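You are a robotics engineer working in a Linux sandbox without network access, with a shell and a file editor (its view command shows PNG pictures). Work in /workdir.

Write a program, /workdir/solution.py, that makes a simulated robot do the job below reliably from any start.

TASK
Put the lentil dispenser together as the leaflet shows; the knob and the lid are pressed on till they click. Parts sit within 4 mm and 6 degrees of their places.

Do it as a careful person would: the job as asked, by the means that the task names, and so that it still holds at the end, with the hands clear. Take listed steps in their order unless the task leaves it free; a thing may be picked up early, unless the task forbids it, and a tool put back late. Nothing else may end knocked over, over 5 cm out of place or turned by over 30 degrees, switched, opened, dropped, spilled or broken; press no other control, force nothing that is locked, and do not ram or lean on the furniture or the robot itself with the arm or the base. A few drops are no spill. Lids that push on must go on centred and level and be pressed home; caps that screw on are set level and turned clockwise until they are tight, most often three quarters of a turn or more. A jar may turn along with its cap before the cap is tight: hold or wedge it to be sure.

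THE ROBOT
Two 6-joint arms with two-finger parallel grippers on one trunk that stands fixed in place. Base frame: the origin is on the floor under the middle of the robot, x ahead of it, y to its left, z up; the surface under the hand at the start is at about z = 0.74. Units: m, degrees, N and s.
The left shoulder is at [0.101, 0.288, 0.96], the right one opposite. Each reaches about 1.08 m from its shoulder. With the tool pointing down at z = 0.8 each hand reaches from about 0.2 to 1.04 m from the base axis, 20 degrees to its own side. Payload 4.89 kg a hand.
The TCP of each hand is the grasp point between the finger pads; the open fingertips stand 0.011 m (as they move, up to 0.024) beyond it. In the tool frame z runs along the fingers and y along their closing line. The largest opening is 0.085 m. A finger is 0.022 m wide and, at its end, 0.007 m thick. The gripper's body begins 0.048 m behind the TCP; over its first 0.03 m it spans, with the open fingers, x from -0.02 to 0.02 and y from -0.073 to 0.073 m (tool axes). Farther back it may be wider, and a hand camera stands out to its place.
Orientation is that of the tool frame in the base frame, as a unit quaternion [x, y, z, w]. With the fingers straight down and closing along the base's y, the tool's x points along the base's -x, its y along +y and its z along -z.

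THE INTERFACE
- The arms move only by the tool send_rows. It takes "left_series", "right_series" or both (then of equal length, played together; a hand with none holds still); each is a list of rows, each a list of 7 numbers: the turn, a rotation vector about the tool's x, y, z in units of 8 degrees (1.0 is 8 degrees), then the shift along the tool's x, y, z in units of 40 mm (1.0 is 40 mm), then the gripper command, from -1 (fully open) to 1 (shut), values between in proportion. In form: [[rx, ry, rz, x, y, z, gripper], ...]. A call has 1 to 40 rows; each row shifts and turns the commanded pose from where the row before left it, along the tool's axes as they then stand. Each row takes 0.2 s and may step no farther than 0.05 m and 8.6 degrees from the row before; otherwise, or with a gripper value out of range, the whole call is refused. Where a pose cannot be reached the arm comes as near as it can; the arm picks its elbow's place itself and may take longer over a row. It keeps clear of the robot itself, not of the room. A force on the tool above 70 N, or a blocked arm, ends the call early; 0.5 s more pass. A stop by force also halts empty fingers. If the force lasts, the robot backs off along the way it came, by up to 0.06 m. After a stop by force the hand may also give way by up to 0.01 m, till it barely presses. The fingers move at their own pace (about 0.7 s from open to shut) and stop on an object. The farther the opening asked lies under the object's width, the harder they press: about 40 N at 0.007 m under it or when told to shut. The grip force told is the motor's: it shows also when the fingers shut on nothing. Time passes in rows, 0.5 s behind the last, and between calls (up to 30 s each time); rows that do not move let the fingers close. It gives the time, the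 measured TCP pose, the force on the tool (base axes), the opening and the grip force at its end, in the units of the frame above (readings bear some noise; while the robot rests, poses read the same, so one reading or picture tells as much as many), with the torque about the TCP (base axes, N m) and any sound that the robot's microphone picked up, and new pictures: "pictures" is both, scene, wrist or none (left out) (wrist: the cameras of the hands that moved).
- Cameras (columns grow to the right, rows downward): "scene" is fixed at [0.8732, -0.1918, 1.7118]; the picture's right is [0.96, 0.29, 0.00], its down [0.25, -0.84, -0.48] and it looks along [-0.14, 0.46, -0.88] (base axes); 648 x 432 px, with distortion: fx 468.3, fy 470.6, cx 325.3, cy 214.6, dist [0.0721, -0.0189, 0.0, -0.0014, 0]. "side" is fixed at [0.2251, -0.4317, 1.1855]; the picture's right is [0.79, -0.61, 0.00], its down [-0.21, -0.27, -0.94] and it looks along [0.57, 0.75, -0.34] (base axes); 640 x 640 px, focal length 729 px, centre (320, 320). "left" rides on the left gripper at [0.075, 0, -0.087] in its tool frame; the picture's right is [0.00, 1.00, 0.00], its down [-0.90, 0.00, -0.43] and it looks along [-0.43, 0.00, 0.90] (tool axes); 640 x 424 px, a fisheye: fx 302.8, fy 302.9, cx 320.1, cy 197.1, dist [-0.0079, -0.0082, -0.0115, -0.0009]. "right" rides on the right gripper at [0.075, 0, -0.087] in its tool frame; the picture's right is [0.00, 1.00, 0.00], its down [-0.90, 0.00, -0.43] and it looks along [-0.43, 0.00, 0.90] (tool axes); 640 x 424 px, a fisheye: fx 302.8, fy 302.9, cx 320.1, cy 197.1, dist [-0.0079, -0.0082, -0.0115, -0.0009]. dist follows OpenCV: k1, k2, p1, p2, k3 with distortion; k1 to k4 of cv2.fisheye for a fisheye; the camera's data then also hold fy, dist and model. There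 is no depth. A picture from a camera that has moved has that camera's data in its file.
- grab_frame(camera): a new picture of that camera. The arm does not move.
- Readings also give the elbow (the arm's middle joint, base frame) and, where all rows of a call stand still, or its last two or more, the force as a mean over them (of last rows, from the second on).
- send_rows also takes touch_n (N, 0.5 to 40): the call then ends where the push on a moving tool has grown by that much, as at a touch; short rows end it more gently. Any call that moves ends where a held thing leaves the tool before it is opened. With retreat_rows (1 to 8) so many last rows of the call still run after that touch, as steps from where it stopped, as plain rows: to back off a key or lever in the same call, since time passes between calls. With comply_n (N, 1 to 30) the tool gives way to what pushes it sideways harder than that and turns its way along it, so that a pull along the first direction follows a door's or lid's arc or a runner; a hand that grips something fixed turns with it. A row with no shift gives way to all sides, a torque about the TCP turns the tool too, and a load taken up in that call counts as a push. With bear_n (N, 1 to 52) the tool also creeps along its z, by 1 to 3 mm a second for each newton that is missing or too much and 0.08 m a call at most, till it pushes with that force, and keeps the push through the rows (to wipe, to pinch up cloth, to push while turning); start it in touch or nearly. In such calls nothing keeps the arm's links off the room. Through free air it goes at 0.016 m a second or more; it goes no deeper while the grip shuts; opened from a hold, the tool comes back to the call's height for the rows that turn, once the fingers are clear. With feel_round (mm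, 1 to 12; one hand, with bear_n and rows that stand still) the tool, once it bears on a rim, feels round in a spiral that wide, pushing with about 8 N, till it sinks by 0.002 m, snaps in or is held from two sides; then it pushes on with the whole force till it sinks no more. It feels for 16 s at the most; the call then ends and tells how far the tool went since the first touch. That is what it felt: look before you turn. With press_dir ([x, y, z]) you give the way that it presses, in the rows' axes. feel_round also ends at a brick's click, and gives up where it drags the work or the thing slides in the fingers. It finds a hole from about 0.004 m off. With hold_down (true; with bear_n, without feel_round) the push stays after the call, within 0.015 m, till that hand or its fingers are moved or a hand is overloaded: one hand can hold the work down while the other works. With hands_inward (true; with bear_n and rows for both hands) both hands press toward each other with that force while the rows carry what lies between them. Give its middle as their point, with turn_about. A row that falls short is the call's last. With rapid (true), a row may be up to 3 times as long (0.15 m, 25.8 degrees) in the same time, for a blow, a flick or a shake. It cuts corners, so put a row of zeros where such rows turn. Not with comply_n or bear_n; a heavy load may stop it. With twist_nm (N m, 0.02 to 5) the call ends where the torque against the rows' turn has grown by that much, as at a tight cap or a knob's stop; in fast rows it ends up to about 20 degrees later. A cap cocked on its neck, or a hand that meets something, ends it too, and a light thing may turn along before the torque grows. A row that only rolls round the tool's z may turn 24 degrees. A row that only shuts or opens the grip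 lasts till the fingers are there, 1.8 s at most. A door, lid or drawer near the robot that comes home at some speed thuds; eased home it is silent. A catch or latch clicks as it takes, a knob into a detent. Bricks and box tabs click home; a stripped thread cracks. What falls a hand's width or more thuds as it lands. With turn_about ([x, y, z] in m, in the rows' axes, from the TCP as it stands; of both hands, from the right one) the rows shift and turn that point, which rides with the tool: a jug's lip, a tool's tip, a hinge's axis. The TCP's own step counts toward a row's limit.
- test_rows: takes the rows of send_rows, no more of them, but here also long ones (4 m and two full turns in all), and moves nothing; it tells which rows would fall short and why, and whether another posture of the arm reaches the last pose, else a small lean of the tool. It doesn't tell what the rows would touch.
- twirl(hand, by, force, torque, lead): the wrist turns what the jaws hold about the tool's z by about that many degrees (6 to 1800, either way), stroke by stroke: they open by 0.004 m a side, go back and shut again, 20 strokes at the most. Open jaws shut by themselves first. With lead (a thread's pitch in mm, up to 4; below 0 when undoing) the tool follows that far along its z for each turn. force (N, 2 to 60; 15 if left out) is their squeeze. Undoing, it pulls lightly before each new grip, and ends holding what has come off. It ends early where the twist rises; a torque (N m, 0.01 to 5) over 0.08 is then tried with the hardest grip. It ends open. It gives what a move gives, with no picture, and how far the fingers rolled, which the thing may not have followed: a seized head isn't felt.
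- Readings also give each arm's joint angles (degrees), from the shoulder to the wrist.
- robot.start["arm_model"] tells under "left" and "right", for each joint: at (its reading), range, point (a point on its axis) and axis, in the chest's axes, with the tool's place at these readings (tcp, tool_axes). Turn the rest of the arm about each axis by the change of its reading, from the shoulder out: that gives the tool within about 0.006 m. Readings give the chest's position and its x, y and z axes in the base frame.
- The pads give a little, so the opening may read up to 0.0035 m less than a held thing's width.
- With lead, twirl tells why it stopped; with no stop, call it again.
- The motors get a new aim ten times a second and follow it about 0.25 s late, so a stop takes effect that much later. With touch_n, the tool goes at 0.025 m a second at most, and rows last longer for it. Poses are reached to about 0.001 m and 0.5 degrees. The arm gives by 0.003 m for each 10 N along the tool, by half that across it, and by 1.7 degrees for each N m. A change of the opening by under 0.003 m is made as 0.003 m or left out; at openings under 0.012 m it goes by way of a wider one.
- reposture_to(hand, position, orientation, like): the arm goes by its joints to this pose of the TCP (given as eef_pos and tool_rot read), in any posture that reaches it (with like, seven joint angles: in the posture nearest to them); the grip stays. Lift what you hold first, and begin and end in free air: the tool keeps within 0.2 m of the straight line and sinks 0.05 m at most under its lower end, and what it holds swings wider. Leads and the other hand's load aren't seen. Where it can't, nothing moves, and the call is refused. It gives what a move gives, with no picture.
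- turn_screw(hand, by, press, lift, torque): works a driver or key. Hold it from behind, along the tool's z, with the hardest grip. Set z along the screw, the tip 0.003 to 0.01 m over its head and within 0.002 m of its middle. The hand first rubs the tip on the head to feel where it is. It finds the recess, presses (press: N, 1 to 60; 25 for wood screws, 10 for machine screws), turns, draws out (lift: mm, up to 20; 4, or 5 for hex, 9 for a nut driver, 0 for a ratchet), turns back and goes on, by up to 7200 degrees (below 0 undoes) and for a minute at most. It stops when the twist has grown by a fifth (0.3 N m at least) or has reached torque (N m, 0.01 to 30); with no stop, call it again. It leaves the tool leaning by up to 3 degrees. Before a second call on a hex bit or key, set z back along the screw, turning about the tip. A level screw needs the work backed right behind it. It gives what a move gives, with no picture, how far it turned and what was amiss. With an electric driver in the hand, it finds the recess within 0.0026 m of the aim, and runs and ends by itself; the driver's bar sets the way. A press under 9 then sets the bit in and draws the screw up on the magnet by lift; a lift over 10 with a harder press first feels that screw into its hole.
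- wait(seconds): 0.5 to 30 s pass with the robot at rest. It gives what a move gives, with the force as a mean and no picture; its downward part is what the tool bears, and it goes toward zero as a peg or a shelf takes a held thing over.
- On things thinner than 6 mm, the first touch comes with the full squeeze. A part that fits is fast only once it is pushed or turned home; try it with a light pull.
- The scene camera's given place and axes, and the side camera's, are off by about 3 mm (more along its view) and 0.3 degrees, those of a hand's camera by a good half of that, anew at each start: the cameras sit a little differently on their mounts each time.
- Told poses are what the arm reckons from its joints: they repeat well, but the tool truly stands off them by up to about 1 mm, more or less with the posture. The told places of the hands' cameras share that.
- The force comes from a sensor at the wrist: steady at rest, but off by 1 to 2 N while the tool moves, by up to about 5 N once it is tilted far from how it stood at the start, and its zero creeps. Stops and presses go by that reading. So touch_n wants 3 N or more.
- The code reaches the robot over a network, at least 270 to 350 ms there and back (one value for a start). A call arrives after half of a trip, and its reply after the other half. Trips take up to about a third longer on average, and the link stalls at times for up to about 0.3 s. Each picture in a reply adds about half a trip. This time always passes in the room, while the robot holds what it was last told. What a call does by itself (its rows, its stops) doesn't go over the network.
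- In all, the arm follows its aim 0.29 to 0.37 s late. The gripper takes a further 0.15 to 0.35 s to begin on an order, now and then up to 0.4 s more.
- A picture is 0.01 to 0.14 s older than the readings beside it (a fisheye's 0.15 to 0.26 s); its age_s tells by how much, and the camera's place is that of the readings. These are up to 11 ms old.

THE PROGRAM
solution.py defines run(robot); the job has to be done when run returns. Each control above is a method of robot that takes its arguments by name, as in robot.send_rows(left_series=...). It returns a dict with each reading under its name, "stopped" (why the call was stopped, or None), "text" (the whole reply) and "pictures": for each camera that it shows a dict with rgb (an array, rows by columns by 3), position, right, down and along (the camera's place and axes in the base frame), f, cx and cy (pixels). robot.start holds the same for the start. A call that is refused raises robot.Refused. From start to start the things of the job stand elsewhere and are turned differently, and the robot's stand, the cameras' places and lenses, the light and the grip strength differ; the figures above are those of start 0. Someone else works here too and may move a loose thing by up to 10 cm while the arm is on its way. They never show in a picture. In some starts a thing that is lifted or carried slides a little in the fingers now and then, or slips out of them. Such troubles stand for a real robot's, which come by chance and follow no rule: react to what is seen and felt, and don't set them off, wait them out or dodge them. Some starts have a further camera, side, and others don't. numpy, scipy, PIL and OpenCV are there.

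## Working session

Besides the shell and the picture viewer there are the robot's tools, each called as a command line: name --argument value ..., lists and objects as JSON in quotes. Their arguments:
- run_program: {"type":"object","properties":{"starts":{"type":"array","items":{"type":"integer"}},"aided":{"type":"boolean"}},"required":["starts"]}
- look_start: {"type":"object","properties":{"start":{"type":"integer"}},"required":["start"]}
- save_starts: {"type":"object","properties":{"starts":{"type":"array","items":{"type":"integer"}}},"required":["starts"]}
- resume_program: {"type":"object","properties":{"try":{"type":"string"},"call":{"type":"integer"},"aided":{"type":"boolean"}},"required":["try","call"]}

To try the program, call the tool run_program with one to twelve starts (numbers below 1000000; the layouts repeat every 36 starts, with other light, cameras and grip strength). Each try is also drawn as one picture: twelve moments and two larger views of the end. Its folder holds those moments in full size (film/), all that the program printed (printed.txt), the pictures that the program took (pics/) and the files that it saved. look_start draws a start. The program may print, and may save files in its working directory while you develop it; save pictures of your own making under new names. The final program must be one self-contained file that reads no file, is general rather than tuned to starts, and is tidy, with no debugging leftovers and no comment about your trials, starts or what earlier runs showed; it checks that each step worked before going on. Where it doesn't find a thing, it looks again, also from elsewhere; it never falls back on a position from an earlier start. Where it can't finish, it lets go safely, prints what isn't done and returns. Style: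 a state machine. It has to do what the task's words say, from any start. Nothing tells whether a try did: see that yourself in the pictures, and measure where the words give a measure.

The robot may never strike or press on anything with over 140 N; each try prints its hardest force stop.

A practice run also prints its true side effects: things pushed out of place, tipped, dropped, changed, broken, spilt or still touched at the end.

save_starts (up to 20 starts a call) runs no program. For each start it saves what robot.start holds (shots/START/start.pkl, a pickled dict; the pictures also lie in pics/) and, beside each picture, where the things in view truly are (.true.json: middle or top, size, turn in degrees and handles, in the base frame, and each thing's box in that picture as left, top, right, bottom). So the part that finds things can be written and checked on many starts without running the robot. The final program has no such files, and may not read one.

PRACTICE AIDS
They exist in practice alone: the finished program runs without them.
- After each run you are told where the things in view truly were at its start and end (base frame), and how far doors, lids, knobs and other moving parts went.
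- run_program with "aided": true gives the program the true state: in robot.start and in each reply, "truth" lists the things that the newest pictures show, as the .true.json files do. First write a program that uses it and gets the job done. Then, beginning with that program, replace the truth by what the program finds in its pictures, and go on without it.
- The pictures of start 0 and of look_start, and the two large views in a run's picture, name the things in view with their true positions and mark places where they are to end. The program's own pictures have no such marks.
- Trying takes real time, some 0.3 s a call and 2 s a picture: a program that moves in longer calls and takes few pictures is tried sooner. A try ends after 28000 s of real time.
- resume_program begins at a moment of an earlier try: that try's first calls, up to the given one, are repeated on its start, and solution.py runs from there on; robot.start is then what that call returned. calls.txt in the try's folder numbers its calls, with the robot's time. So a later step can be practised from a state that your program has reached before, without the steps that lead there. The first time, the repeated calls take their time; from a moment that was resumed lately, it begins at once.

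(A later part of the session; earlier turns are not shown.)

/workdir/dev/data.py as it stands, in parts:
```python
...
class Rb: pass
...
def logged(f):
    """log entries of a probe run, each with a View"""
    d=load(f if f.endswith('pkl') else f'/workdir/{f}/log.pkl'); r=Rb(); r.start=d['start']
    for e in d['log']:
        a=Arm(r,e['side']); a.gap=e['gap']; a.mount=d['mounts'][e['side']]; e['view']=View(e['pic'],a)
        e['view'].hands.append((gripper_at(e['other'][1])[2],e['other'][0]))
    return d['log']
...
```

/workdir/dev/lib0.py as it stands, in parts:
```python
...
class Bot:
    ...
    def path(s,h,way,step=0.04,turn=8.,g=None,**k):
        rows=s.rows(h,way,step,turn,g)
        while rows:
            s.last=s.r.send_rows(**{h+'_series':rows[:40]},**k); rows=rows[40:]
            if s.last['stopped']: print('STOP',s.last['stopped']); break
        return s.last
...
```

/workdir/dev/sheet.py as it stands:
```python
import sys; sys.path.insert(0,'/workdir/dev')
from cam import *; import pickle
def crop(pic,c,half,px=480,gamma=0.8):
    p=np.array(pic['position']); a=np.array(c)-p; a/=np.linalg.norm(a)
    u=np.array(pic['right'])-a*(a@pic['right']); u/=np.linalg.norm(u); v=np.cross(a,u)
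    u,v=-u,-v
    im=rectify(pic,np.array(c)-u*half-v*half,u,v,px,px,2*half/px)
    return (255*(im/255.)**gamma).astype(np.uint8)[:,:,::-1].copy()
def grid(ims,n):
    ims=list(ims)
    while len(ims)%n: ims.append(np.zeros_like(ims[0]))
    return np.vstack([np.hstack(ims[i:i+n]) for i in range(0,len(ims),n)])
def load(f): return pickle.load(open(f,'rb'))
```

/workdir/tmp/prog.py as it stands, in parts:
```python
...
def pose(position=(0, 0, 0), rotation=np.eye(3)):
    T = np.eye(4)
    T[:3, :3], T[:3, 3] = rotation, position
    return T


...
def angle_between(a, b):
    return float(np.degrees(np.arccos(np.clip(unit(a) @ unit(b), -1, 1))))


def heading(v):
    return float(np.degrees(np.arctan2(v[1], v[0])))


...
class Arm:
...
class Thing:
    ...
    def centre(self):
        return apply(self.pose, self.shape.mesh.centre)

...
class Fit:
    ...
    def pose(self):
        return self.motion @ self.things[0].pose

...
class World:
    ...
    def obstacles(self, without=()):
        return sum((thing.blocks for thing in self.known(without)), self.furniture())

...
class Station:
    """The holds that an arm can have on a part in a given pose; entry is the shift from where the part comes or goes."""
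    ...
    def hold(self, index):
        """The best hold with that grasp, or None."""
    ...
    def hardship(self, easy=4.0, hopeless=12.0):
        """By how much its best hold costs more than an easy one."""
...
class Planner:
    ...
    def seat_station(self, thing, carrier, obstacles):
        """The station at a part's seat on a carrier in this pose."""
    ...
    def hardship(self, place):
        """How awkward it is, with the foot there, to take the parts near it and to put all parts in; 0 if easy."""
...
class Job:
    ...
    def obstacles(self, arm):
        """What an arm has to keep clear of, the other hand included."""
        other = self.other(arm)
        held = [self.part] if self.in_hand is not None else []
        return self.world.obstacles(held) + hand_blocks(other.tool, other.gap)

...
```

```bash
cd /workdir; cat src/g_job.py
```

```text
# ------------------------------------------------------------ the state machine

SURVEY = (('right', -0.29, -30), ('right', -0.29, 20), ('right', -0.29, 75), ('left', -0.12, -75), ('left', -0.05, -10),
          ('left', 0.03, 70), ('left', 0.3, 70), ('left', 0.3, 0), ('left', 0.28, -70))    # hand, y on the board, yaw
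NUDGES = ((0, 0), (0, 0), (1, 0), (-1, 0), (0, 1), (0, -1), (1.5, 1.5), (-1.5, -1.5), (1.5, -1.5), (-1.5, 1.5))
SEARCHES, SETBACKS = 3, 7       # for each part, before the job is given up
GIVE, GIVE_ACROSS = 0.45 * MM, 0.15 * MM        # how far an arm gives for each newton


class GiveUp(Exception):
    pass


class Job:
    """Each state is a method that does one step, checks it, and returns the next state."""

    def __init__(self, robot):
        self.robot = robot
        self.left, self.right = Arm(robot, 'left'), Arm(robot, 'right')
        self.world = self.planner = self.move = None
        self.in_hand = None         # the held part's pose in the tool frame
        self.weight = 0.0
        self.holding_housing = False
        self.misses = 0             # of the seat, with the present grasp
        self.searches, self.setbacks = Counter(), Counter()

    def run(self):
        state = self.locate_board
        while state:
            try:
                state = state()
            except (Trouble, GiveUp, self.robot.Refused) as trouble:
                state = self.after(trouble, state)

    def after(self, trouble, state):
        print(f'{state.__name__}: {trouble}')
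        name = self.move.name if self.move else 'search'
        self.setbacks[name] += 1
        if state == self.finish:
            return self.report
        if isinstance(trouble, GiveUp) or self.setbacks[name] > SETBACKS:
            return self.finish
        return self.recover

    @property
    def arm(self):
        return self.move.arm

    @property
    def part(self):
        return self.world.parts[self.move.name]

    def other(self, arm):
        return self.right if arm is self.left else self.left

    # ---- moving and looking

    def obstacles(self, arm):
        """What an arm has to keep clear of, the other hand included."""
        other = self.other(arm)
        held = [self.part] if self.in_hand is not None else []
        return self.world.obstacles(held) + hand_blocks(other.tool, other.gap)

    def travel(self, arm, goal):
        load = apply(self.in_hand, self.part.shape.points) if self.in_hand is not None and arm is self.arm else None
        gap = arm.gap if load is not None else max(arm.gap, arm.opening)
        legs = route(arm, arm.aim, goal, gap, self.obstacles(arm), load)
        if legs is None:
            raise Trouble(f'the {arm.side} hand has no clear way')
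        arm.follow([T for start, end, laps in legs for T in glide(start, end, 0.04 if load is None else 0.03, laps)] + [goal])
        if distance(arm.tool, goal) > 6 * MM:
            raise Trouble(f'the {arm.side} hand did not get where it was sent')

    def park(self, arm):
        if distance(arm.tool, arm.rest) > 0.02:
            self.travel(arm, arm.rest)

    def look(self, arm):
        view, other = arm.look(), self.other(arm)
        view.hands.append((gripper_at(other.gap)[2], other.tool))
        return view

    def tour(self, stops):
        """Pictures of each (arm, target, reach, yaw) that can be got at."""
        views = []
        for arm, target, reach, yaw in stops:
            self.park(self.other(arm))
            goal = viewpoint(arm, target, reach, yaw, self.obstacles(arm))
            if goal is not None:
                arm.opening = OPEN
                self.travel(arm, goal)
                views.append(self.look(arm))
        return views

    def survey_stops(self, x=0.02, stretch=1.0, more_yaw=0):
        return [(getattr(self, side), apply(self.world.board.pose, (x, stretch * y, 0)), 0.31, yaw + more_yaw)
                for side, y, yaw in SURVEY]

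    def measure_dispenser(self, view, doubt):
        """Brings the parts that are seated so far in line with a view; doubt is in mm."""
        parts = self.world.dispenser()
        slop = spread(doubt, doubt, doubt / 2, 0.1, 0.1, 1)
        fit = Fit(parts, slop, [view], self.world.covers(parts)).settle(int(4 * doubt))
        if fit.score() < LIKELY:
            self.world.lose(self.world.parts['foot'])
            raise Trouble('the dispenser is not where it stood')
        motion = fit.motion
        for part in parts:
            part.pose = motion @ part.pose

    def measure_in_hand(self, view):
        part = self.part
        part.pose = view.tool @ self.in_hand
        frame = view.tool @ shift(z=tip_reach(self.arm.gap) - 8 * MM)
        fit = Fit([part], spread(1, 0.3, 1.5, 0.5, 1.5, 1), [view], frame=frame).settle(6)
        slid = Fit([part], spread(3, 0.3, 8, 0.5, 8, 1.5), [view], frame=frame).settle(60)
        fit = slid if slid.score() > fit.score() + 0.08 else fit
        if fit.score() < 0.25:
            raise Trouble(f'the {part.name} is not seen in the hand')
        part.pose = fit.pose
        self.in_hand = inverse(view.tool) @ part.pose

    def goal_tool(self):
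        """The tool's pose with the held part at its goal."""
        move = self.move
        goal = self.world.seat(self.part) if move.final and move.name in SEATS else move.goal
        return goal @ move.put.turn @ inverse(move.pick.turn) @ inverse(self.in_hand)

    def way_in(self):
        """The direction in which the held part goes to its goal, and how far it has to go from where it waits."""
        if not (self.move.final and self.move.name in SEATS):
            return -Z, 0.025
        seat = SEATS[self.move.name]
        return self.world.parts[seat.carrier].pose[:3, :3] @ seat.way, seat.travel * MM + HOVER

    # ---- states: finding the parts

    def locate_board(self):
        arms = {'left': self.left, 'right': self.right}
        views = [View(picture, arms.get(camera)) for camera, picture in self.robot.start['pictures'].items()]
        for yaw in (0, -40, 40, None):
            board, contrast = find_board(views)
            if contrast > 0.05:
                self.world = World(board)
                self.planner = Planner(self.world, self.left, self.right)
                return self.survey
            for arm in arms.values() if yaw is not None else ():
                arm.follow(glide(arm.aim, tool_pose(arm.rest[:3, 3] + 0.12 * Z, yaw, 15)))
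                views.append(arm.look())
        raise GiveUp('the board with the parts is not found')

    def survey(self):
        views = self.tour(self.survey_stops())
        for arm in (self.left, self.right):
            aim_camera(arm, [view for view in views if view.arm is arm][:3])
        scene = View(self.robot.start['pictures']['scene'])
        self.world.measure_furniture(scene, [view for view in views if view.arm is self.left])
        chart = Chart(views, self.world.board.pose)
        self.world.mark_cloth(chart)
        self.world.find(chart)
        return self.choose

    def search(self):
        """Looks for a missing part, first round where it was last seen, then all over from ever other sides."""
        world = self.world
        part = min(world.missing(), key=lambda part: self.searches[part.name])
        self.searches[part.name] += 1
        count = self.searches[part.name]
        if count == 1 and part.name in world.last_seen:
            target = np.r_[world.last_seen[part.name][:2], BOARD_Z]
            arm = self.left if world.board.pose[1, 3] - target[1] < 0.2 else self.right
            stops = [(arm, target, 0.3, heading(target - arm.base) + yaw) for yaw in (-70, 0, 70)]
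        else:
            stops = self.survey_stops(*((0.08, 1.3, 30) if count % 2 else (-0.03, 1.1, -25)))
        world.find(Chart(self.tour(stops), world.board.pose))
        foot = world.parts['foot']
        if foot.pose is not None and any(part.seated and part.pose is None for part in world.parts.values()):
            foot.pose, foot.seated = self.planner.facing(foot.pose), True
            for part in world.parts.values():
                part.pose = world.seat(part) if part.seated and part is not foot else part.pose
        return self.choose

    def choose(self):
        world = self.world
        due = next((part for part in world.parts.values() if not part.seated), None)
        if due is None:
            return self.finish
        if any(self.searches[part.name] < SEARCHES for part in world.missing()):
            return self.search
        if due.pose is None:
            raise GiveUp(f'the {due.name} is not found')
        self.move, self.misses = self.planner.next_move(due), 0
        if self.move is None:
            raise GiveUp(f'there is no way to bring the {due.name} to its place')
        return self.approach if self.move.grasp else self.view_foot

    def view_foot(self):
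        self.tour([(self.left, self.part.centre, 0.22, 0)])
        return self.check

    # ---- states: taking a part

    def pick_tool(self):
        return self.part.pose @ self.move.pick.turn @ self.move.grasp.tool

    def approach(self):
        """Goes to where the hand looks at the part, and measures it anew."""
        arm, part = self.arm, self.part
        self.park(self.other(arm))
        arm.opening = self.move.pick.opening
        self.travel(arm, self.pick_tool() @ shift(z=-BACK_OFF))
        views, others = [self.look(arm)], self.world.covers([part])
        fits = [fit_resting(twin, views, others, 3.5, 16) for twin in doubles(part)]
        fit = max(fits, key=lambda fit: fit.score() + 0.03 * (fit is fits[0]))
        if fit.score() < LIKELY:
            self.world.lose(part)
            raise Trouble(f'the {part.name} is no longer where it was')
        self.searches[part.name] = 0
        off, turned = misfit(part, fit.pose)
        part.pose = fit.pose
        if off > 8 * MM or turned > 10:
            raise Trouble(f'the {part.name} lies otherwise than it seemed')
        return self.grasp

    def grasp(self):
        arm, part, grasp = self.arm, self.part, self.move.grasp
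        arm.reach(self.pick_tool() @ shift(z=-0.045))
        if arm.feel(arm.tool[:3, 2] * 0.045, touch_n=6) and distance(arm.tool, self.pick_tool()) > 3 * MM:
            raise Trouble(f'the hand met something on its way to the {part.name}')
        view = self.look(arm)
        fit = fit_resting(part, [view], self.world.covers([part]), 1.0, 4)
        if fit.score() < 0.25:
            self.world.lose(part)
            raise Trouble(f'the {part.name} is not between the fingers')
        part.pose = fit.pose
        unloaded = arm.steady_force()
        arm.set_gap(0)
        if not -4.5 * MM < arm.gap - grasp.width < 2.5 * MM:
            raise Trouble(f'the fingers did not close squarely on the {part.name}')
        grip = inverse(arm.tool) @ self.pick_tool()
        square = pose(grip[:3, 3] * (1, 0, 1)) @ align(grip[:3, 1], Y) @ pose(rotation=grip[:3, :3])
        self.in_hand = square @ inverse(self.move.pick.turn @ grasp.tool)
        arm.follow(glide(arm.aim, moved(arm.aim, 0.03 * Z), 0.015), free=False)
        self.weight = max(0.0, float((unloaded - arm.steady_force())[2]))
        return self.hold_housing if self.move.final and part.name == 'knob' else self.carry

    def hold_housing(self):
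        """The left hand takes hold of the housing, to bear the push on the knob."""
        left, housing = self.left, self.world.parts['housing']
        left.opening = OPEN
        self.travel(left, holding_pose(left, housing.pose) @ shift(z=-BACK_OFF))
        self.measure_dispenser(self.look(left), 2)
        left.reach(holding_pose(left, housing.pose) @ shift(z=-0.045))
        self.holding_housing = True
        if left.feel(-0.045 * Z, touch_n=6):
            raise Trouble('the hand met something on its way to the housing')
        left.set_gap(0)
        if abs(left.gap - 55 * MM) > 3.5 * MM:
            raise Trouble('the fingers did not close squarely on the housing')
        return self.carry

    # ---- states: putting it in

    def carry(self):
        way, length = self.way_in()
        self.travel(self.arm, moved(self.goal_tool(), -way * length))
        return self.aim

    def aim(self):
        """Measures the part in the hand and its seat in one picture, until the hand stands before the seat."""
        arm = self.arm
        for _ in range(4):
            view = self.look(arm)
            if abs(arm.gap - self.move.grasp.width) > 6 * MM:
                raise Dropped('the fingers have closed further')
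            self.measure_in_hand(view)
            if self.move.final and self.move.name in SEATS:
                self.measure_dispenser(view, 2 if arm is self.left else 4)
            way, length = self.way_in()
            waiting = moved(self.goal_tool(), -way * length)
            if distance(arm.tool, waiting) < 2.5 * MM and angle(arm.tool, waiting) < 2:
                return self.insert
            if (clearance(arm, self.goal_tool(), arm.gap, self.obstacles(arm)) < -MM
                    or arm.posture(self.goal_tool()).slack[0] < 0):
                break
            arm.reach(waiting)
        raise Trouble(f'the {self.move.name} cannot be put in as it lies in the hand')

    def insert(self):
        """Lowers the part until it bears, and presses it home if it is one that clicks."""
        arm, move = self.arm, self.move
        seat = SEATS.get(move.name) if move.final else None
        way, length = self.way_in()
        across = align(-Z, way) @ turn(Z, heading(self.world.parts['foot'].pose[:3, 0]) if seat and way[2] < -0.9 else 0)
        goal = moved(self.goal_tool(), across[:3, :2] @ NUDGES[self.misses] * 1.5 * MM)
        arm.reach(moved(goal, -way * (length - HOVER / 2)))
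        zero, arm.clicked = arm.steady_force(), False
        arm.feel(way * (length - HOVER / 2 + 4 * MM), touch_n=4)
        short = self.press(goal, way, zero, seat)
        if arm.clicked if seat and seat.clicks else abs(short) < (2 if seat else 6) * MM:
            return self.release
        print(f'the {move.name} stopped {short / MM:.1f} mm short')
        self.misses += 1
        arm.follow(glide(arm.aim, moved(goal, -way * length), 0.01))
        if self.misses >= (len(NUDGES) if seat else 2):
            raise Trouble(f'the {move.name} does not go in')
        return self.aim

    def press(self, goal, way, zero, seat):
        """Pushes on in small steps, giving way sideways, and lets up again; tells how far short of the goal it got."""
        arm, holder = self.arm, self.left if self.holding_housing else None
        anchor, clicks = holder and holder.tool, bool(seat and seat.clicks)
        for _ in range(45):
            load = zero - arm.force
            push = load @ way - (0 if holder else self.weight)
            drift = (holder.tool - anchor)[:3, 3] @ way if holder else 0.0
            short = (goal[:3, 3] - arm.tool[:3, 3]) @ way + drift
            entered = seat and short < (seat.travel - 2) * MM
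            enough = 60 if clicks and entered else 3 if not seat or short < MM else 14 if entered else 7
            if push > enough or arm.clicked or short < -8 * MM:
                break
            step = np.clip(min(enough - push + 3, 6) * GIVE, MM, 3 * MM)
            yielding = np.clip(-(load - way * (load @ way)) * 0.7 * GIVE_ACROSS, -MM, MM)
            ways = {arm: [moved(arm.aim, way * (step / 2 if holder else step) + yielding)] * 2}
            if holder:
                ways[holder] = [moved(holder.aim, -way * (0.6 * drift + step / 2 * (push > 3)))] * 2
            send(ways, free=False)
        if arm.clicked:
            arm.follow([moved(arm.aim, way * 1.5 * MM)], free=False)
        eased = {arm: arm.tool, holder: anchor} if holder else {arm: arm.tool}
        send({hand: between(hand.aim, T, (0.3, 0.7, 1)) for hand, T in eased.items()}, free=False)
        return short

    def release(self):
        arm, part = self.arm, self.part
        part.pose, self.in_hand = arm.tool @ self.in_hand, None
        self.let_go(arm, self.move.put.opening)
        if self.holding_housing:
            self.park(arm)
            self.free_housing()
        return self.check

    def let_go(self, arm, opening):
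        arm.set_gap(opening)
        arm.follow([*glide(arm.aim, arm.aim @ shift(z=-BACK_OFF), 0.02), arm.aim @ shift(z=-BACK_OFF)])

    def free_housing(self):
        self.left.feel(-3 * MM * Z, touch_n=5)
        self.holding_housing = False
        self.let_go(self.left, OPEN)

    def check(self):
        """Looks at the part where it was left; it counts as seated if it is seen in its place."""
        world, move, part = self.world, self.move, self.part
        view = self.look(self.left if move.final else self.arm)
        if move.final and move.name in SEATS:
            self.measure_dispenser(view, 2)
            seat = world.seat(part)
            part.pose = seat
            fit = Fit([part], spread(1.5, 1.5, 1, 1, 1, 2), [view], world.covers([part])).settle(8)
            off, turned = misfit(part.at(fit.pose), seat)
            part.seated = SEATS[part.name].clicks or fit.score() > 0.3 and off < 3.2 * MM and turned < 5
            if part.seated:
                print(f'the {part.name} is in its place')
                return self.choose
        else:
            part.pose = part.pose if move.grasp is None else nearest_like(part.at(move.goal), part.pose)
            fit = fit_resting(part, [view], world.covers([part]), 3.5, 16)
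        part.pose = fit.pose
        if fit.score() < LIKELY:
            world.lose(part)
        elif part.name == 'foot':
            part.pose, part.seated = self.planner.facing(part.pose), True
        if part.pose is None or move.final and not part.seated:
            raise Trouble(f'the {part.name} is not seen where it should be')
        return self.choose

    # ---- states: when something went wrong, and the end

    def recover(self):
        """Empties the hands and brings them into free air."""
        for arm in (self.left, self.right):
            arm.steady_force()
        if self.in_hand is not None and abs(self.arm.gap - self.move.grasp.width) > 6 * MM:
            self.part.pose, self.in_hand = self.arm.tool @ self.in_hand, None
            self.world.lose(self.part)
            self.arm.opening = self.move.pick.opening
        if self.holding_housing:
            self.free_housing()
        if self.in_hand is not None:
            return self.set_aside
        for arm in (self.left, self.right):
            if self.world and clearance(arm, arm.tool, arm.gap, self.obstacles(arm), None) < 0.02 or arm.opening == 0:
                self.let_go(arm, max(arm.opening, self.move.pick.opening if self.move and self.move.pick else OPEN))
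        return self.choose if self.world and self.world.known() else self.survey if self.world else self.locate_board

    def set_aside(self):
        """Finds a free spot for the part as it lies in the hand, so that it can be taken anew."""
        arm, part, move = self.arm, self.part, self.move
        self.park(self.other(arm))
        obstacles = self.obstacles(arm)
        for up in part.shape.ups:
            for spot, like in product(self.planner.free_spots(part, up, obstacles), part.shape.turns):
                tool = spot.pose @ like @ inverse(self.in_hand)
                if (angle_between(tool[:3, 2], -Z) < 62 and arm.posture([tool, tool @ shift(z=-BACK_OFF)]).slack.min() > 0.01
                        and clearance(arm, tool, move.pick.opening, obstacles) > 1.5 * MM):
                    put = Hold(0.0, like @ move.pick.turn, tool, move.pick.opening)
                    self.move, self.misses = Move(arm, part.name, move.grasp, move.pick, put, spot.pose, 0.0), 0
                    return self.carry
        raise GiveUp(f'there is no room to put the {part.name} down')

    def finish(self):
        """Lets go of whatever is still held, on what lies beneath, and takes the hands away."""
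        if self.holding_housing:
            self.free_housing()
        if self.in_hand is not None:
            arm = self.arm
            arm.feel(Z * (TABLE_Z - arm.tool[2, 3]), touch_n=4 + self.weight)
            self.part.pose, self.in_hand = arm.tool @ self.in_hand, None
            self.let_go(arm, self.move.pick.opening)
        for arm in (self.left, self.right) if self.world else ():
            self.park(arm)
        return self.report

    def report(self):
        left_out = [name for name in SEATS if not (self.world and self.world.parts[name].seated)]
        print(f'Not done: the {", the ".join(left_out)}.' if left_out else 'The dispenser is put together.')


def run(robot):
    Job(robot).run()
```

```bash
cd /workdir; cat dev/probe.py dev/resume.py dev/ed.py dev/tower.py dev/x_common.py build.sh; cat tmp/x5.py; cat dev/data.py dev/t_plan.py
```

```text
# ======== dev instrumentation (not part of the final program)
import pickle,time,traceback
NAMES={'dispenser foot':'foot','spill tray':'tray','catch cup':'cup','post':'post','bridge':'bridge','wheel housing':'housing','paddle wheel':'wheel','turning knob':'knob','canister':'canister','canister lid':'lid'}
np.set_printoptions(suppress=True,precision=1,linewidth=200)
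class Spy:
    def __init__(s,r): s.r=r; s.start=r.start; s.Refused=r.Refused; s.t=0; s.n=0; s.truth=[]; s.hook=None; s.real=[0,0]
    def send_rows(s,**k):
        s.hook and s.hook(); t0=time.time(); o=s.r.send_rows(**k); s.real[0]+=time.time()-t0; s.t=o['t']; s.n+=1
        s.text=o['text']; odd=[l for l in s.text.split('\n') if not re.match(r'(t|left_|right_|chest|heard|stopped)\b|left_|right_',l) and l.strip() and "joints allow" not in l]
        if odd: print('   call',s.n,' / '.join(odd)[:300])
        h=[l for l in o['text'].split('\n') if l.startswith('heard')]
        if h or o['stopped'] and 'as was asked' not in o['stopped']: print('   call',s.n,h,o['stopped'])
        return o
    def grab_frame(s,**k):
        t0=time.time(); o=s.r.grab_frame(**k); s.real[1]+=time.time()-t0; s.truth=o.get('truth',[]); s.n+=1; return o
LOG=[]; SNAPS=[]; RESUME=None
_settle=Fit.settle; FITS=[]
def settle(self,tries=1):
    _settle(self,tries); self.sc=self.score(); FITS.append(self); del FITS[:-4]; return self
Fit.settle=settle
class Probe(Job):
    def look(s,arm):
        v=Job.look(s,arm); s.looked=True
        LOG.append(dict(state=s.state,side=arm.side,pic=v.picture,gap=arm.gap,truth=s.robot.truth,mount=arm.mount,name=s.move and s.move.name,in_hand=s.in_hand,n=s.robot.n,
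            other=(s.other(arm).tool,s.other(arm).gap),poses={k:p.pose for k,p in s.world.parts.items()},seated=[k for k,p in s.world.parts.items() if p.seated],board=s.world.board.pose))
        return v
    def err(s,p):
        c=[t for t in s.robot.truth if NAMES.get(t['name'])==p.name.split()[-1]]
        if not c or p.pose is None: return ''
        t=min(c,key=lambda t:norm(np.array(t['centre'])-p.centre))
        return f"{p.name[:4]}{(p.centre-t['centre'])*1e3} y{t['yaw']:.0f} t{t['tilt']}"
    def press(s,goal,way,zero,seat):
        a=s.arm; tr=[]; h=s.left if s.holding_housing else None; h0=h and h.tool
        def spy(): l=zero-a.force; tr.append(f"{(goal[:3,3]-a.tool[:3,3])@way*1e3:.1f}:{l@way:.0f}/{norm(l-way*(l@way)):.0f}"+(f"h{(h.tool-h0)[:3,3]@way*1e3:.1f}" if h else '')+'!'*a.clicked)
        s.robot.hook=spy
        try: r=Job.press(s,goal,way,zero,seat)
        finally: spy(); s.robot.hook=None; print('     press',' '.join(tr),'lat',(a.tool-goal)[:3,3]*1e3)
        return r
    def snap(s,state):
        w=s.world; m=s.move; hd=lambda h:h and dict(vars(h))
        return dict(state=state,n=s.robot.n,board=w.board.pose,leaflet=w.leaflet.pose,doubt=w.leaflet_doubt,cloths=(w.cloths.frames,w.cloths.sizes),last_seen=dict(w.last_seen),
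            parts={k:{a:b for a,b in vars(p).items() if a!='shape'} for k,p in w.parts.items()},arms={a.side:dict(mount=a.mount,aim=a.aim,opening=a.opening) for a in(s.left,s.right)},
            move=m and dict(vars(m),arm=m.arm.side,grasp=hd(m.grasp),pick=hd(m.pick),put=hd(m.put)),
            job={k:v for k,v in vars(s).items() if isinstance(v,(int,float,bool,np.ndarray,type(None))) and k not in('move','world','planner')})
    def restore(s,d):
        s.world=w=World(d['board']); s.planner=Planner(w,s.left,s.right); w.leaflet.pose=d['leaflet']; w.leaflet_doubt=d['doubt']; w.cloths=Blocks(*d['cloths']); w.last_seen=d['last_seen']
        for k,v in d['parts'].items(): vars(w.parts[k]).update(v)
        for k,v in d['arms'].items(): vars(getattr(s,k)).update(v)
        m=d['move']; vars(s).update(d['job']); s.robot.n=d['n']
        if m: s.move=Move(**dict(m,arm=getattr(s,m['arm']),grasp=m['grasp'] and Grasp(**m['grasp']),pick=m['pick'] and Hold(**m['pick']),put=m['put'] and Hold(**m['put'])))
        return getattr(s,d['state'])
    def run(s):
        state=s.restore(RESUME) if RESUME else s.locate_board; t00=time.time()
        while state:
            if s.world: SNAPS.append(s.snap(state.__name__))
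            s.state=state.__name__; s.looked=False; t0=time.process_time(); held=s.in_hand
            try: nxt=state()
            except (Trouble,GiveUp,s.robot.Refused) as e: nxt=s.after(e,state)
            except Exception: traceback.print_exc(); nxt=None
            m=s.move; x=''
            if s.state=='choose' and m and m.grasp and nxt==s.approach: x=f"{m.name} {m.arm.side} final={m.final} lean {angle_between(m.pick.tool[:3,2],-Z):.0f}/{angle_between(m.put.tool[:3,2],-Z):.0f} open {m.pick.opening*1e3:.0f} c{m.cost:.1f}"
            if s.looked and m and s.state not in('search','survey','view_foot'):
                x=' '.join(f'{f.sc:.2f}' for f in FITS[-{'aim':3,'check':2}.get(s.state,1):])+' '+s.err(s.part)
                if s.state in('aim','check') and m.name in SEATS: x+=' '+s.err(s.world.parts[SEATS[m.name].carrier])
                if s.state=='check': f=FITS[-1]; x+=f' tw{np.r_[f.twist[:3]*1e3,np.degrees(f.twist[3:])]}'
                if s.state=='aim' and held is not None and s.in_hand is not None: w=twist_between(np.eye(4),s.in_hand@inverse(held)); x+=f' slip{np.r_[w[:3]*1e3,np.degrees(w[3:])]}'
                if s.state=='grasp': x+=f' gap{s.arm.gap*1e3:.1f} w{s.weight:.1f}'
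            if s.state in('survey','search'): x='missing '+str([p.name for p in s.world.missing()])
            if x: print(f'[{s.robot.n} t{s.robot.t:.0f}] {s.state} {x}'+(f' cpu{time.process_time()-t0:.0f}' if time.process_time()-t0>4 else ''))
            if s.looked: LOG[-1]['after']={k:p.pose for k,p in s.world.parts.items()}
            state=nxt
        pickle.dump(dict(log=LOG,snaps=SNAPS,start=s.robot.start,mounts=dict(left=s.left.mount,right=s.right.mount)),open('log.pkl','wb')); print('real s',round(time.time()-t00),'rows/pics',np.round(s.robot.real),'cpu',round(time.process_time()),'setbacks',dict(s.setbacks))
def run(robot): Probe(Spy(robot)).run()
"""resume.py RUN [N [STATE [extra.py]]]: lists the snapshots, or builds solution.py to go on from the snapshot at call N"""
import sys,pickle,base64,os
def build(snap,extra=''):
    open('/workdir/tmp/resume_tail.py','w').write(f"import base64\nRESUME=pickle.loads(base64.b64decode({base64.b64encode(pickle.dumps(snap))!r}))\n")
    os.system(f'/workdir/build.sh dev/probe.py tmp/resume_tail.py {extra}')
if __name__=='__main__':
    S=pickle.load(open(f'/workdir/runs/{sys.argv[1]}/log.pkl','rb'))['snaps']
    if len(sys.argv)<3: print(' '.join(f"{s['n']}:{s['state']}"+(f"({s['move']['name']})" if s['state']=='approach' else '') for s in S))
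    else: build([s for s in S if s['n']==int(sys.argv[2]) and (len(sys.argv)<4 or s['state']==sys.argv[3])][0],' '.join(sys.argv[4:]))
def sub(f,a,b):
    f=f if '/' in f else [p for p in __import__('glob').glob('/workdir/src/*.py') if p.split('/')[-1].startswith(f)][0]
    s=open(f).read(); assert s.count(a)==1,(f,a[:60],s.count(a)); open(f,'w').write(s.replace(a,b))
def cut(f,a,b,new):
    """replace from the start of a up to the start of b (None: end of file)"""
    f=f if '/' in f else [p for p in __import__('glob').glob('/workdir/src/*.py') if p.split('/')[-1].startswith(f)][0]
    s=open(f).read(); assert s.count(a)==1,(f,a[:60],s.count(a)); i=s.index(a); j=s.index(b,i+1) if b else len(s); open(f,'w').write(s[:i]+new+s[j:])
import sys; sys.path[:0]=['/workdir/dev']
from data import *
np.set_printoptions(suppress=True,precision=0,linewidth=220)
def tower(L,first=0):
    F=None
    for e in L:
        T={}
        for t in e['truth']: T.setdefault(NAMES.get(t['name']),[]).append(t)
        if 'foot' in T: f=T['foot'][0]; F=pose((*f['centre'][:2],BOARD_Z))@turn(Z,f['yaw'])
        if e['n']<first or F is None: continue
        if F[:3,1]@(F[:3,3]-(.06,-.42,.96))<0: F=F@turn(Z,180)
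        out=f"{e['n']} {e['state'][:6]:6} {e['side'][0]} {str(e['name'])[:5]:5}"
        for n in('post','bridge','housing','wheel','knob','canister','lid'):
            for t in T.get(n,[]):
                p=apply(inverse(F),t['centre'])*1e3
                if norm(p[:2])<80: out+=f" {n[:2]}{p}t{t['tilt']}".replace('. ',' ').replace('.]',']').replace('  ',' ').replace('[ ','[')
        print(out)
if __name__=='__main__': tower(logged(sys.argv[1]),int(sys.argv[2]))


import pickle
np.set_printoptions(suppress=True,precision=1,linewidth=200)
NAMES={'dispenser foot':'foot','spill tray':'tray','catch cup':'cup','post':'post','bridge':'bridge','wheel housing':'housing','paddle wheel':'wheel','turning knob':'knob','canister':'canister','canister lid':'lid'}
def show(robot,tag,cam='scene'):
    o=robot.grab_frame(camera=cam); T={}
    for t in o['truth']: T.setdefault(NAMES.get(t['name']),[]).append(t)
    f=T['foot'][0]; F=pose((*f['centre'][:2],BOARD_Z))@turn(Z,f['yaw'])
    if F[:3,1]@(F[:3,3]-(.06,-.42,.96))<0: F=F@turn(Z,180)
    out=tag
    for n in('post','bridge','housing','wheel','knob','canister','lid'):
        for t in T.get(n,[]):
            p=apply(inverse(F),t['centre'])*1e3
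            if norm(p[:2])<80: out+=f" {n[:2]}[{p[0]:.0f} {p[1]:.0f} {p[2]:.0f}]t{t['tilt']}"
    print(out); return F
#!/bin/bash
# usage: build.sh [extra dev file appended]
cd /workdir; cat src/*.py > tmp/prog.py; cat tmp/prog.py "$@" > solution.py; python3 -m py_compile solution.py && wc -l solution.py
def run(robot):
    L,R=Arm(robot,'left'),Arm(robot,'right'); L.opening=R.opening=0
    L.set_gap(.045); F=show(robot,'right holds'); T=L.tool@turn(Z,90); L.follow(glide(L.aim,T)); L.reach(T); L.set_gap(0)
    R.set_gap(.05); R.follow(glide(R.aim,R.aim@shift(z=-.09),.02)); home=moved(L.tool,F[:3,1]*2*MM-Z*MM); back=F[:3,1]
    def go(a,b):
        G=F@shift(z=.014)@turn(X,-a)@shift(z=.084)@turn(X,a-b)@shift(z=-.098)@inverse(F)@home
        L.follow([*line(L.aim,G,3*MM,1.5),G],free=False); return f'{L.force}'
    for v in ([],[(0,5)],[(3.5,9)])*3:
        f=go(-3,-9)+''.join(go(*p) for p in v)+go(1.8,1.8); show(robot,f'{v} {f}')
        L.set_gap(.034); L.follow(line(L.aim,moved(L.aim,-back*7*MM),.3*MM),free=False)
        L.set_gap(.05); robot.wait(seconds=1.5); show(robot,'     free'); go(0,0); L.set_gap(0)
import sys,pickle,glob,time; sys.path[:0]=['/workdir/tmp','/workdir/dev']
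from prog import *
from sheet import load,grid
NAMES={'dispenser foot':'foot','spill tray':'tray','catch cup':'cup','post':'post','bridge':'bridge','wheel housing':'housing','paddle wheel':'wheel','turning knob':'knob','canister':'canister','canister lid':'lid'}
class Rb: pass
def survey(f):
    d=load(f); r=Rb(); r.start=d['start']; A={s:Arm(r,s) for s in('left','right')}
    B,sc=find_board([View(p,A.get(k)) for k,p in r.start['pictures'].items()])
    V=[View(v['pic'],A[v['side']]) for v in d['views']]
    T={(t['name'],tuple(t['centre'])):t for v in d['views'] for t in v['truth']}
    return r,list(A.values()),B,V,list(T.values())
def draw(fit,view,px=300,g=.7,k=0):
    tr=fit.trace(fit.things[k],view)
    if tr is None: return np.zeros((px,px,3),np.uint8)
    off,plain,P,_=fit.measure(tr,2); uv=view.project(P)
    lo=uv.min(0)-10;hi=uv.max(0)+10;s=px/(hi-lo).max()
    im=cv2.warpAffine(view.picture['rgb'],np.array([[s,0,-lo[0]*s],[0,s,-lo[1]*s]]),(px,px),flags=cv2.INTER_CUBIC)
    im=(255*(im/255.)**g).astype(np.uint8)[:,:,::-1].copy()
    for u,o,p,t in zip((uv-lo)*s,off,plain,tr.trust):
        good=p*np.exp(-.5*(o/1.1)**4)>.5
        cv2.circle(im,(int(u[0]*8),int(u[1]*8)),9 if t>.5 else 5,(0,255,0) if good else (0,0,255) if t>0 else (255,128,0),-1,cv2.LINE_AA,3)
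    return im
def true_pose(t):
    """pose of a truth entry; tilted ones only roughly (None)"""
    n=NAMES.get(t['name']); c=np.array(t['centre'])
    if n=='wheel': return pose(c)@turn(Z,t['yaw']+90)@turn(Y,-90)@turn(Z,90)
    if t['tilt']: return None
    return shift(c[0],c[1],t['foot_top_z'][0])@turn(Z,t['yaw'])
def error(thing,T):
    """(dx,dy,dz mm, yaw deg, tilt est, tilt true) of an estimate against the truth list"""
    c=[t for t in T if NAMES.get(t['name'])==thing.name.split()[-1]]
    if not c: return None
    t=min(c,key=lambda t:norm(np.array(t['centre'])-thing.centre))
    per=360/(thing.shape.turns[:,2,2]>.99).sum(); n=NAMES[t['name']]
    yaw=heading(thing.pose[:3,2])-t['yaw']+90 if n=='wheel' else heading(thing.pose[:3,0])-t['yaw']
    if n=='wheel': per=360
    return np.r_[(thing.centre-t['centre'])*1e3,0 if per<20 else (yaw+per/2)%per-per/2,angle_between(thing.pose[:3,2],Z),t['tilt']]
def true_things(T):
    out=[Thing(NAMES[t['name']],SHAPES[NAMES[t['name']]],true_pose(t)) for t in T if t['name'] in NAMES]
    b=[t for t in T if 'board' in t['name']][0]
    return [t for t in out if t.pose is not None]+[Thing('board',BOARD,shift(*b['centre'][:2],BOARD_Z)@turn(Z,b['yaw']+90))]
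def logged(f):
    """log entries of a probe run, each with a View"""
    d=load(f if f.endswith('pkl') else f'/workdir/{f}/log.pkl'); r=Rb(); r.start=d['start']
    for e in d['log']:
        a=Arm(r,e['side']); a.gap=e['gap']; a.mount=d['mounts'][e['side']]; e['view']=View(e['pic'],a)
        e['view'].hands.append((gripper_at(e['other'][1])[2],e['other'][0]))
    return d['log']
def zoom(view,c,half,px=400,g=.6):
    u=view.project(c); s=px/(2*half*view.picture['f']/norm(c-view.camera[:3,3]))
    im=cv2.warpAffine(view.picture['rgb'],np.array([[s,0,px/2-u[0]*s],[0,s,px/2-u[1]*s]]),(px,px),flags=cv2.INTER_CUBIC)
    return (255*(im/255.)**g).astype(np.uint8)[:,:,::-1].copy()
import sys; sys.path[:0]=['/workdir/dev','/workdir']
from data import *
from tools_dump import truth
def world(s):
    T=truth(s); p=[t for t in T if t['name']=='post'][0]['centre']; W=World(shift(p[0]+.075,p[1]-.135,BOARD_Z)); W.leaflet_doubt=.005
    posts=['first post','second post']
    for t in T:
        n=NAMES.get(t['name'])
        if not n: continue
        th=W.parts[posts.pop(0) if n=='post' else n]; P=true_pose(t); c=np.array(t['centre'])
        if P is None:
            o=W.overhang(c); out=np.eye(3)[o.argmax()]*np.sign(c-W.board.pose[:3,3])
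            R=turn(Z,t['yaw'])
            if n=='bridge':
                e=max((R[:3,0],-R[:3,0]),key=lambda e:W.overhang(c+.058*e).max()); R=turn(np.cross(Z,e),8)@R
            elif t['tilt']>=90: R=R@turn(Y,t['tilt'])
            else: R=turn(np.cross(Z,out),t['tilt'])@R
            P=pose(c)@R@pose(-th.shape.mesh.centre)
        th.pose=P
    if s in (0,4): W.leaflet.pose=W.leaflet.pose@shift(y=-.005)
    n=[t for t in T if 'napk' in t['name']]
    if n: W.cloths=block(120,200,0,50,40).at(shift(n[0]['centre'][0]-.005,n[0]['centre'][1]+.015,TABLE_Z)@turn(Z,60))
    r=Rb(); r.start=load(f'/workdir/shots/{s}/start.pkl')
    return W,Arm(r,'left'),Arm(r,'right')
def lean(h): return round(angle_between(h.tool[:3,2],-Z))
if __name__=='__main__':
  for s in map(int,sys.argv[1:]):
    W,L,R=world(s); P=Planner(W,L,R); t0=time.time(); foot=W.parts['foot']
    out=f'{s}'
    for n,th in W.parts.items():
        for k in range(5):
            t0=time.time(); m=P.next_move(th); t0=time.time()-t0
            if m is None: out+=f' {n}:NONE'; th.pose=th.pose if n=='foot' else W.seat(th); break
            if m.name=='foot': out+=f' foot d{distance(m.goal,foot.pose)*1e3:.0f} a{misfit(foot,m.goal)[1]:.0f} {t0:.0f}s'
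            elif not m.final or lean(m.pick)>(35 if n=='knob' else 20) or m.cost>4.5 or t0>5: out+=f' | {m.name[:4]}{"" if m.final else ">"}{m.arm.side[0]} {lean(m.pick)}/{lean(m.put)} c{m.cost:.0f}'+(f' {t0:.0f}s' if t0>3 else '')
            W.parts[m.name].pose=m.goal
            if m.final: break
        th.seated=True
    print(out,flush=True)
```

```bash
cd /workdir; cat runs/017_start1/printed.txt | cut -c1-220 | tail -40; ./build.sh; cat > tmp/t1.py <<'E'
import sys; sys.path[:0]=['/workdir/dev']
from data import *
L=logged('runs/017_start1'); e=L[-1]
W=World(e['board']); W.leaflet_doubt=.005
for k,p in e['after'].items(): W.parts[k].pose=p
for k in ('foot','tray','cup'): W.parts[k].seated=True
d=load('/workdir/runs/017_start1/log.pkl'); r=Rb(); r.start=d['start']; A,R=Arm(r,'left'),Arm(r,'right'); P=Planner(W,A,R)
for k,p in W.parts.items(): print(k,p.pose is not None and (p.centre.round(3),round(heading(p.pose[:3,0])),round(angle_between(p.pose[:3,2],Z))))
th=W.parts['first post']; ob=W.obstacles([th])
seat=P.seat_station(th,W.parts['foot'].pose,ob); st=Station(A,th,ob)
print('seat',seat.hardship(),'pick',st.hardship())
for i,g in enumerate(st.grasps):
    a,b=st.hold(i),seat.hold(i)
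    if a or b: print(i,g.cost,a and round(a.cost,1),b and round(b.cost,1))
E
python3 tmp/t1.py
```

```text
[20 t40] survey missing [] cpu11
[20 t40] choose foot left final=True lean 0/0 open 46 c0.0 cpu15
[22 t70] approach 0.71 foot[ 0.2 -0.6 -0.8] y113 t0
[32 t88] grasp 0.64 foot[ 0.5 -0.5 -0.7] y113 t0 gap21.9 w13.9
[34 t89] aim 0.64 0.64 0.62 foot[ 0.3 -0.  -0.8] y122 t1 slip[-0.2 -0.1  0.8 -0.7  0.8  0.3]
     press 1.2:-0/0 -0.3:3/1 -0.8:9/1 -0.8:17/1 -0.6:3/1 lat [-0.4  0.5 -0.6]
[44 t105] check 0.62 0.75 foot[ 0.6 -0.1 -0.9] y123 t0 tw[-0.1 -0.2 -0.4  0.   0.  -0.1]
[44 t105] choose tray left final=True lean 0/0 open 85 c0.6
[46 t110] approach 0.88 tray[ 0.9 -0.8 -0.2] y-90 t0
[56 t128] grasp 0.77 tray[ 0.8 -0.3 -0.1] y-90 t0 gap79.9 w1.0
[58 t134] aim 0.72 0.72 0.80 tray[ 0.4 -0.2 -0.7] y123 t0 foot[ 1.   0.5 -1.2] y123 t0 slip[-0.8 -0.   0.4  0.1  0.1  0.1]
     press 0.1:1/1 0.1:4/1 0.1:1/1 lat [-0.6 -0.1  0.1]
the tray is in its place
[69 t152] check 0.80 0.79 tray[ 0.6 -0.6 -0.4] y123 t0 foot[ 0.6  0.4 -0.9] y123 t0 tw[ 0.1  0.1 -0.1  0.2 -0.  -0. ]
[69 t152] choose cup left final=True lean 0/0 open 78 c0.0
[71 t157] approach 0.60 cup[ 0.6 -0.9  0.1] y118 t0
[81 t174] grasp 0.61 cup[ 0.5 -0.6 -0.1] y118 t0 gap52.4 w0.9
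[83 t180] aim 0.75 0.74 0.67 cup[ 0.2 -0.1  0.9] y91 t0 tray[ 0.4 -1.  -0.4] y123 t0 slip[ 0.5  0.  -0.2 -0.  -0.1 -0. ]
     press 1.1:1/2 1.0:5/1 1.1:1/1 lat [-0.4 -0.   1.1]
the cup is in its place
[93 t196] check 0.71 0.60 cup[ 0.9 -0.1 -1.2] y91 t0 tray[ 0.8 -1.1 -0.7] y123 t0 tw[-0.1 -0.4  0.7 -0.  -0.4  0.1]
choose: there is no way to bring the first post to its place
Not done: the first post, the second post, the bridge, the housing, the wheel, the knob, the canister, the lid.
real s 228 rows/pics [171.  26.] cpu 32 setbacks {'search': 1}
1951 solution.py
foot (array([0.72 , 0.32 , 0.771]), -57, 0)
tray (array([0.72 , 0.32 , 0.775]), -57, 0)
cup (array([0.72 , 0.32 , 0.794]), -57, 0)
first post (array([0.699, 0.455, 0.798]), 4, 0)
second post (array([0.7  , 0.455, 0.798]), 4, 0)
bridge (array([0.88 , 0.654, 0.766]), 159, 0)
housing (array([0.886, 0.17 , 0.787]), 102, 0)
wheel (array([0.713, 0.185, 0.775]), -90, 90)
knob (array([0.92 , 0.033, 0.766]), 0, 0)
canister (array([ 0.838, -0.01 ,  0.793]), 1, 0)
lid (array([ 0.702, -0.036,  0.769]), 10, 0)
seat 0.0 pick 8.0
12 0.0 None 14.0
13 0.0 None 15.6
14 0.0 None 9.0
15 0.0 None 9.0
16 0.0 None 5.1
17 0.0 None 5.1
18 0.0 None 2.2
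19 0.0 None 2.3
20 0.0 None 0.6
21 0.0 None 0.6
22 0.0 None 0.0
23 0.0 None 0.0
24 0.0 None 0.6
25 0.0 None 0.6
26 0.0 None 2.3
27 0.0 None 2.2
28 0.0 None 5.1
29 0.0 None 5.1
30 0.0 None 9.0
31 0.0 None 9.0
32 0.0 None 15.6
33 0.0 None 14.0
46 1.0 None 0.0
47 1.0 None 0.0
48 1.3 None 0.0
49 1.3 None 0.0
50 1.0 None 0.8
51 1.0 None 0.8
52 1.3 None 0.6
53 1.3 None 0.6
54 1.0 None 3.0
55 1.0 None 2.9
56 1.3 None 2.5
57 1.3 None 2.3
60 1.3 None 7.2
61 1.3 None 7.2
74 1.0 None 14.4
75 1.0 None 16.0
76 1.3 None 14.1
77 1.3 None 15.6
78 1.0 None 9.2
79 1.0 None 9.0
80 1.3 None 9.0
81 1.3 None 9.0
82 1.0 None 5.1
83 1.0 None 5.1
84 1.3 None 5.1
85 1.3 None 5.1
86 1.0 None 2.2
87 1.0 None 2.3
88 1.3 None 2.2
89 1.3 None 2.3
90 1.0 None 0.6
91 1.0 None 0.6
92 1.3 None 0.6
93 1.3 None 0.6
94 1.0 None 0.0
95 1.0 None 0.0
96 1.3 None 0.0
97 1.3 None 0.0
98 1.0 None 0.6
99 1.0 None 0.6
100 1.3 None 0.6
101 1.3 None 0.6
102 1.0 None 2.3
103 1.0 None 2.2
104 1.3 None 2.3
105 1.3 None 2.2
106 1.0 None 5.1
107 1.0 None 5.1
108 1.3 None 5.1
109 1.3 None 5.1
110 1.0 None 9.0
111 1.0 None 9.2
112 1.3 None 9.0
113 1.3 None 9.0
114 1.0 None 16.0
115 1.0 None 14.4
116 1.3 None 15.6
117 1.3 None 14.1
132 1.3 None 7.2
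133 1.3 None 7.2
134 1.0 None 2.9
135 1.0 None 3.0
136 1.3 None 2.3
137 1.3 None 2.5
138 1.0 None 0.8
139 1.0 None 0.8
140 1.3 None 0.6
141 1.3 None 0.6
```

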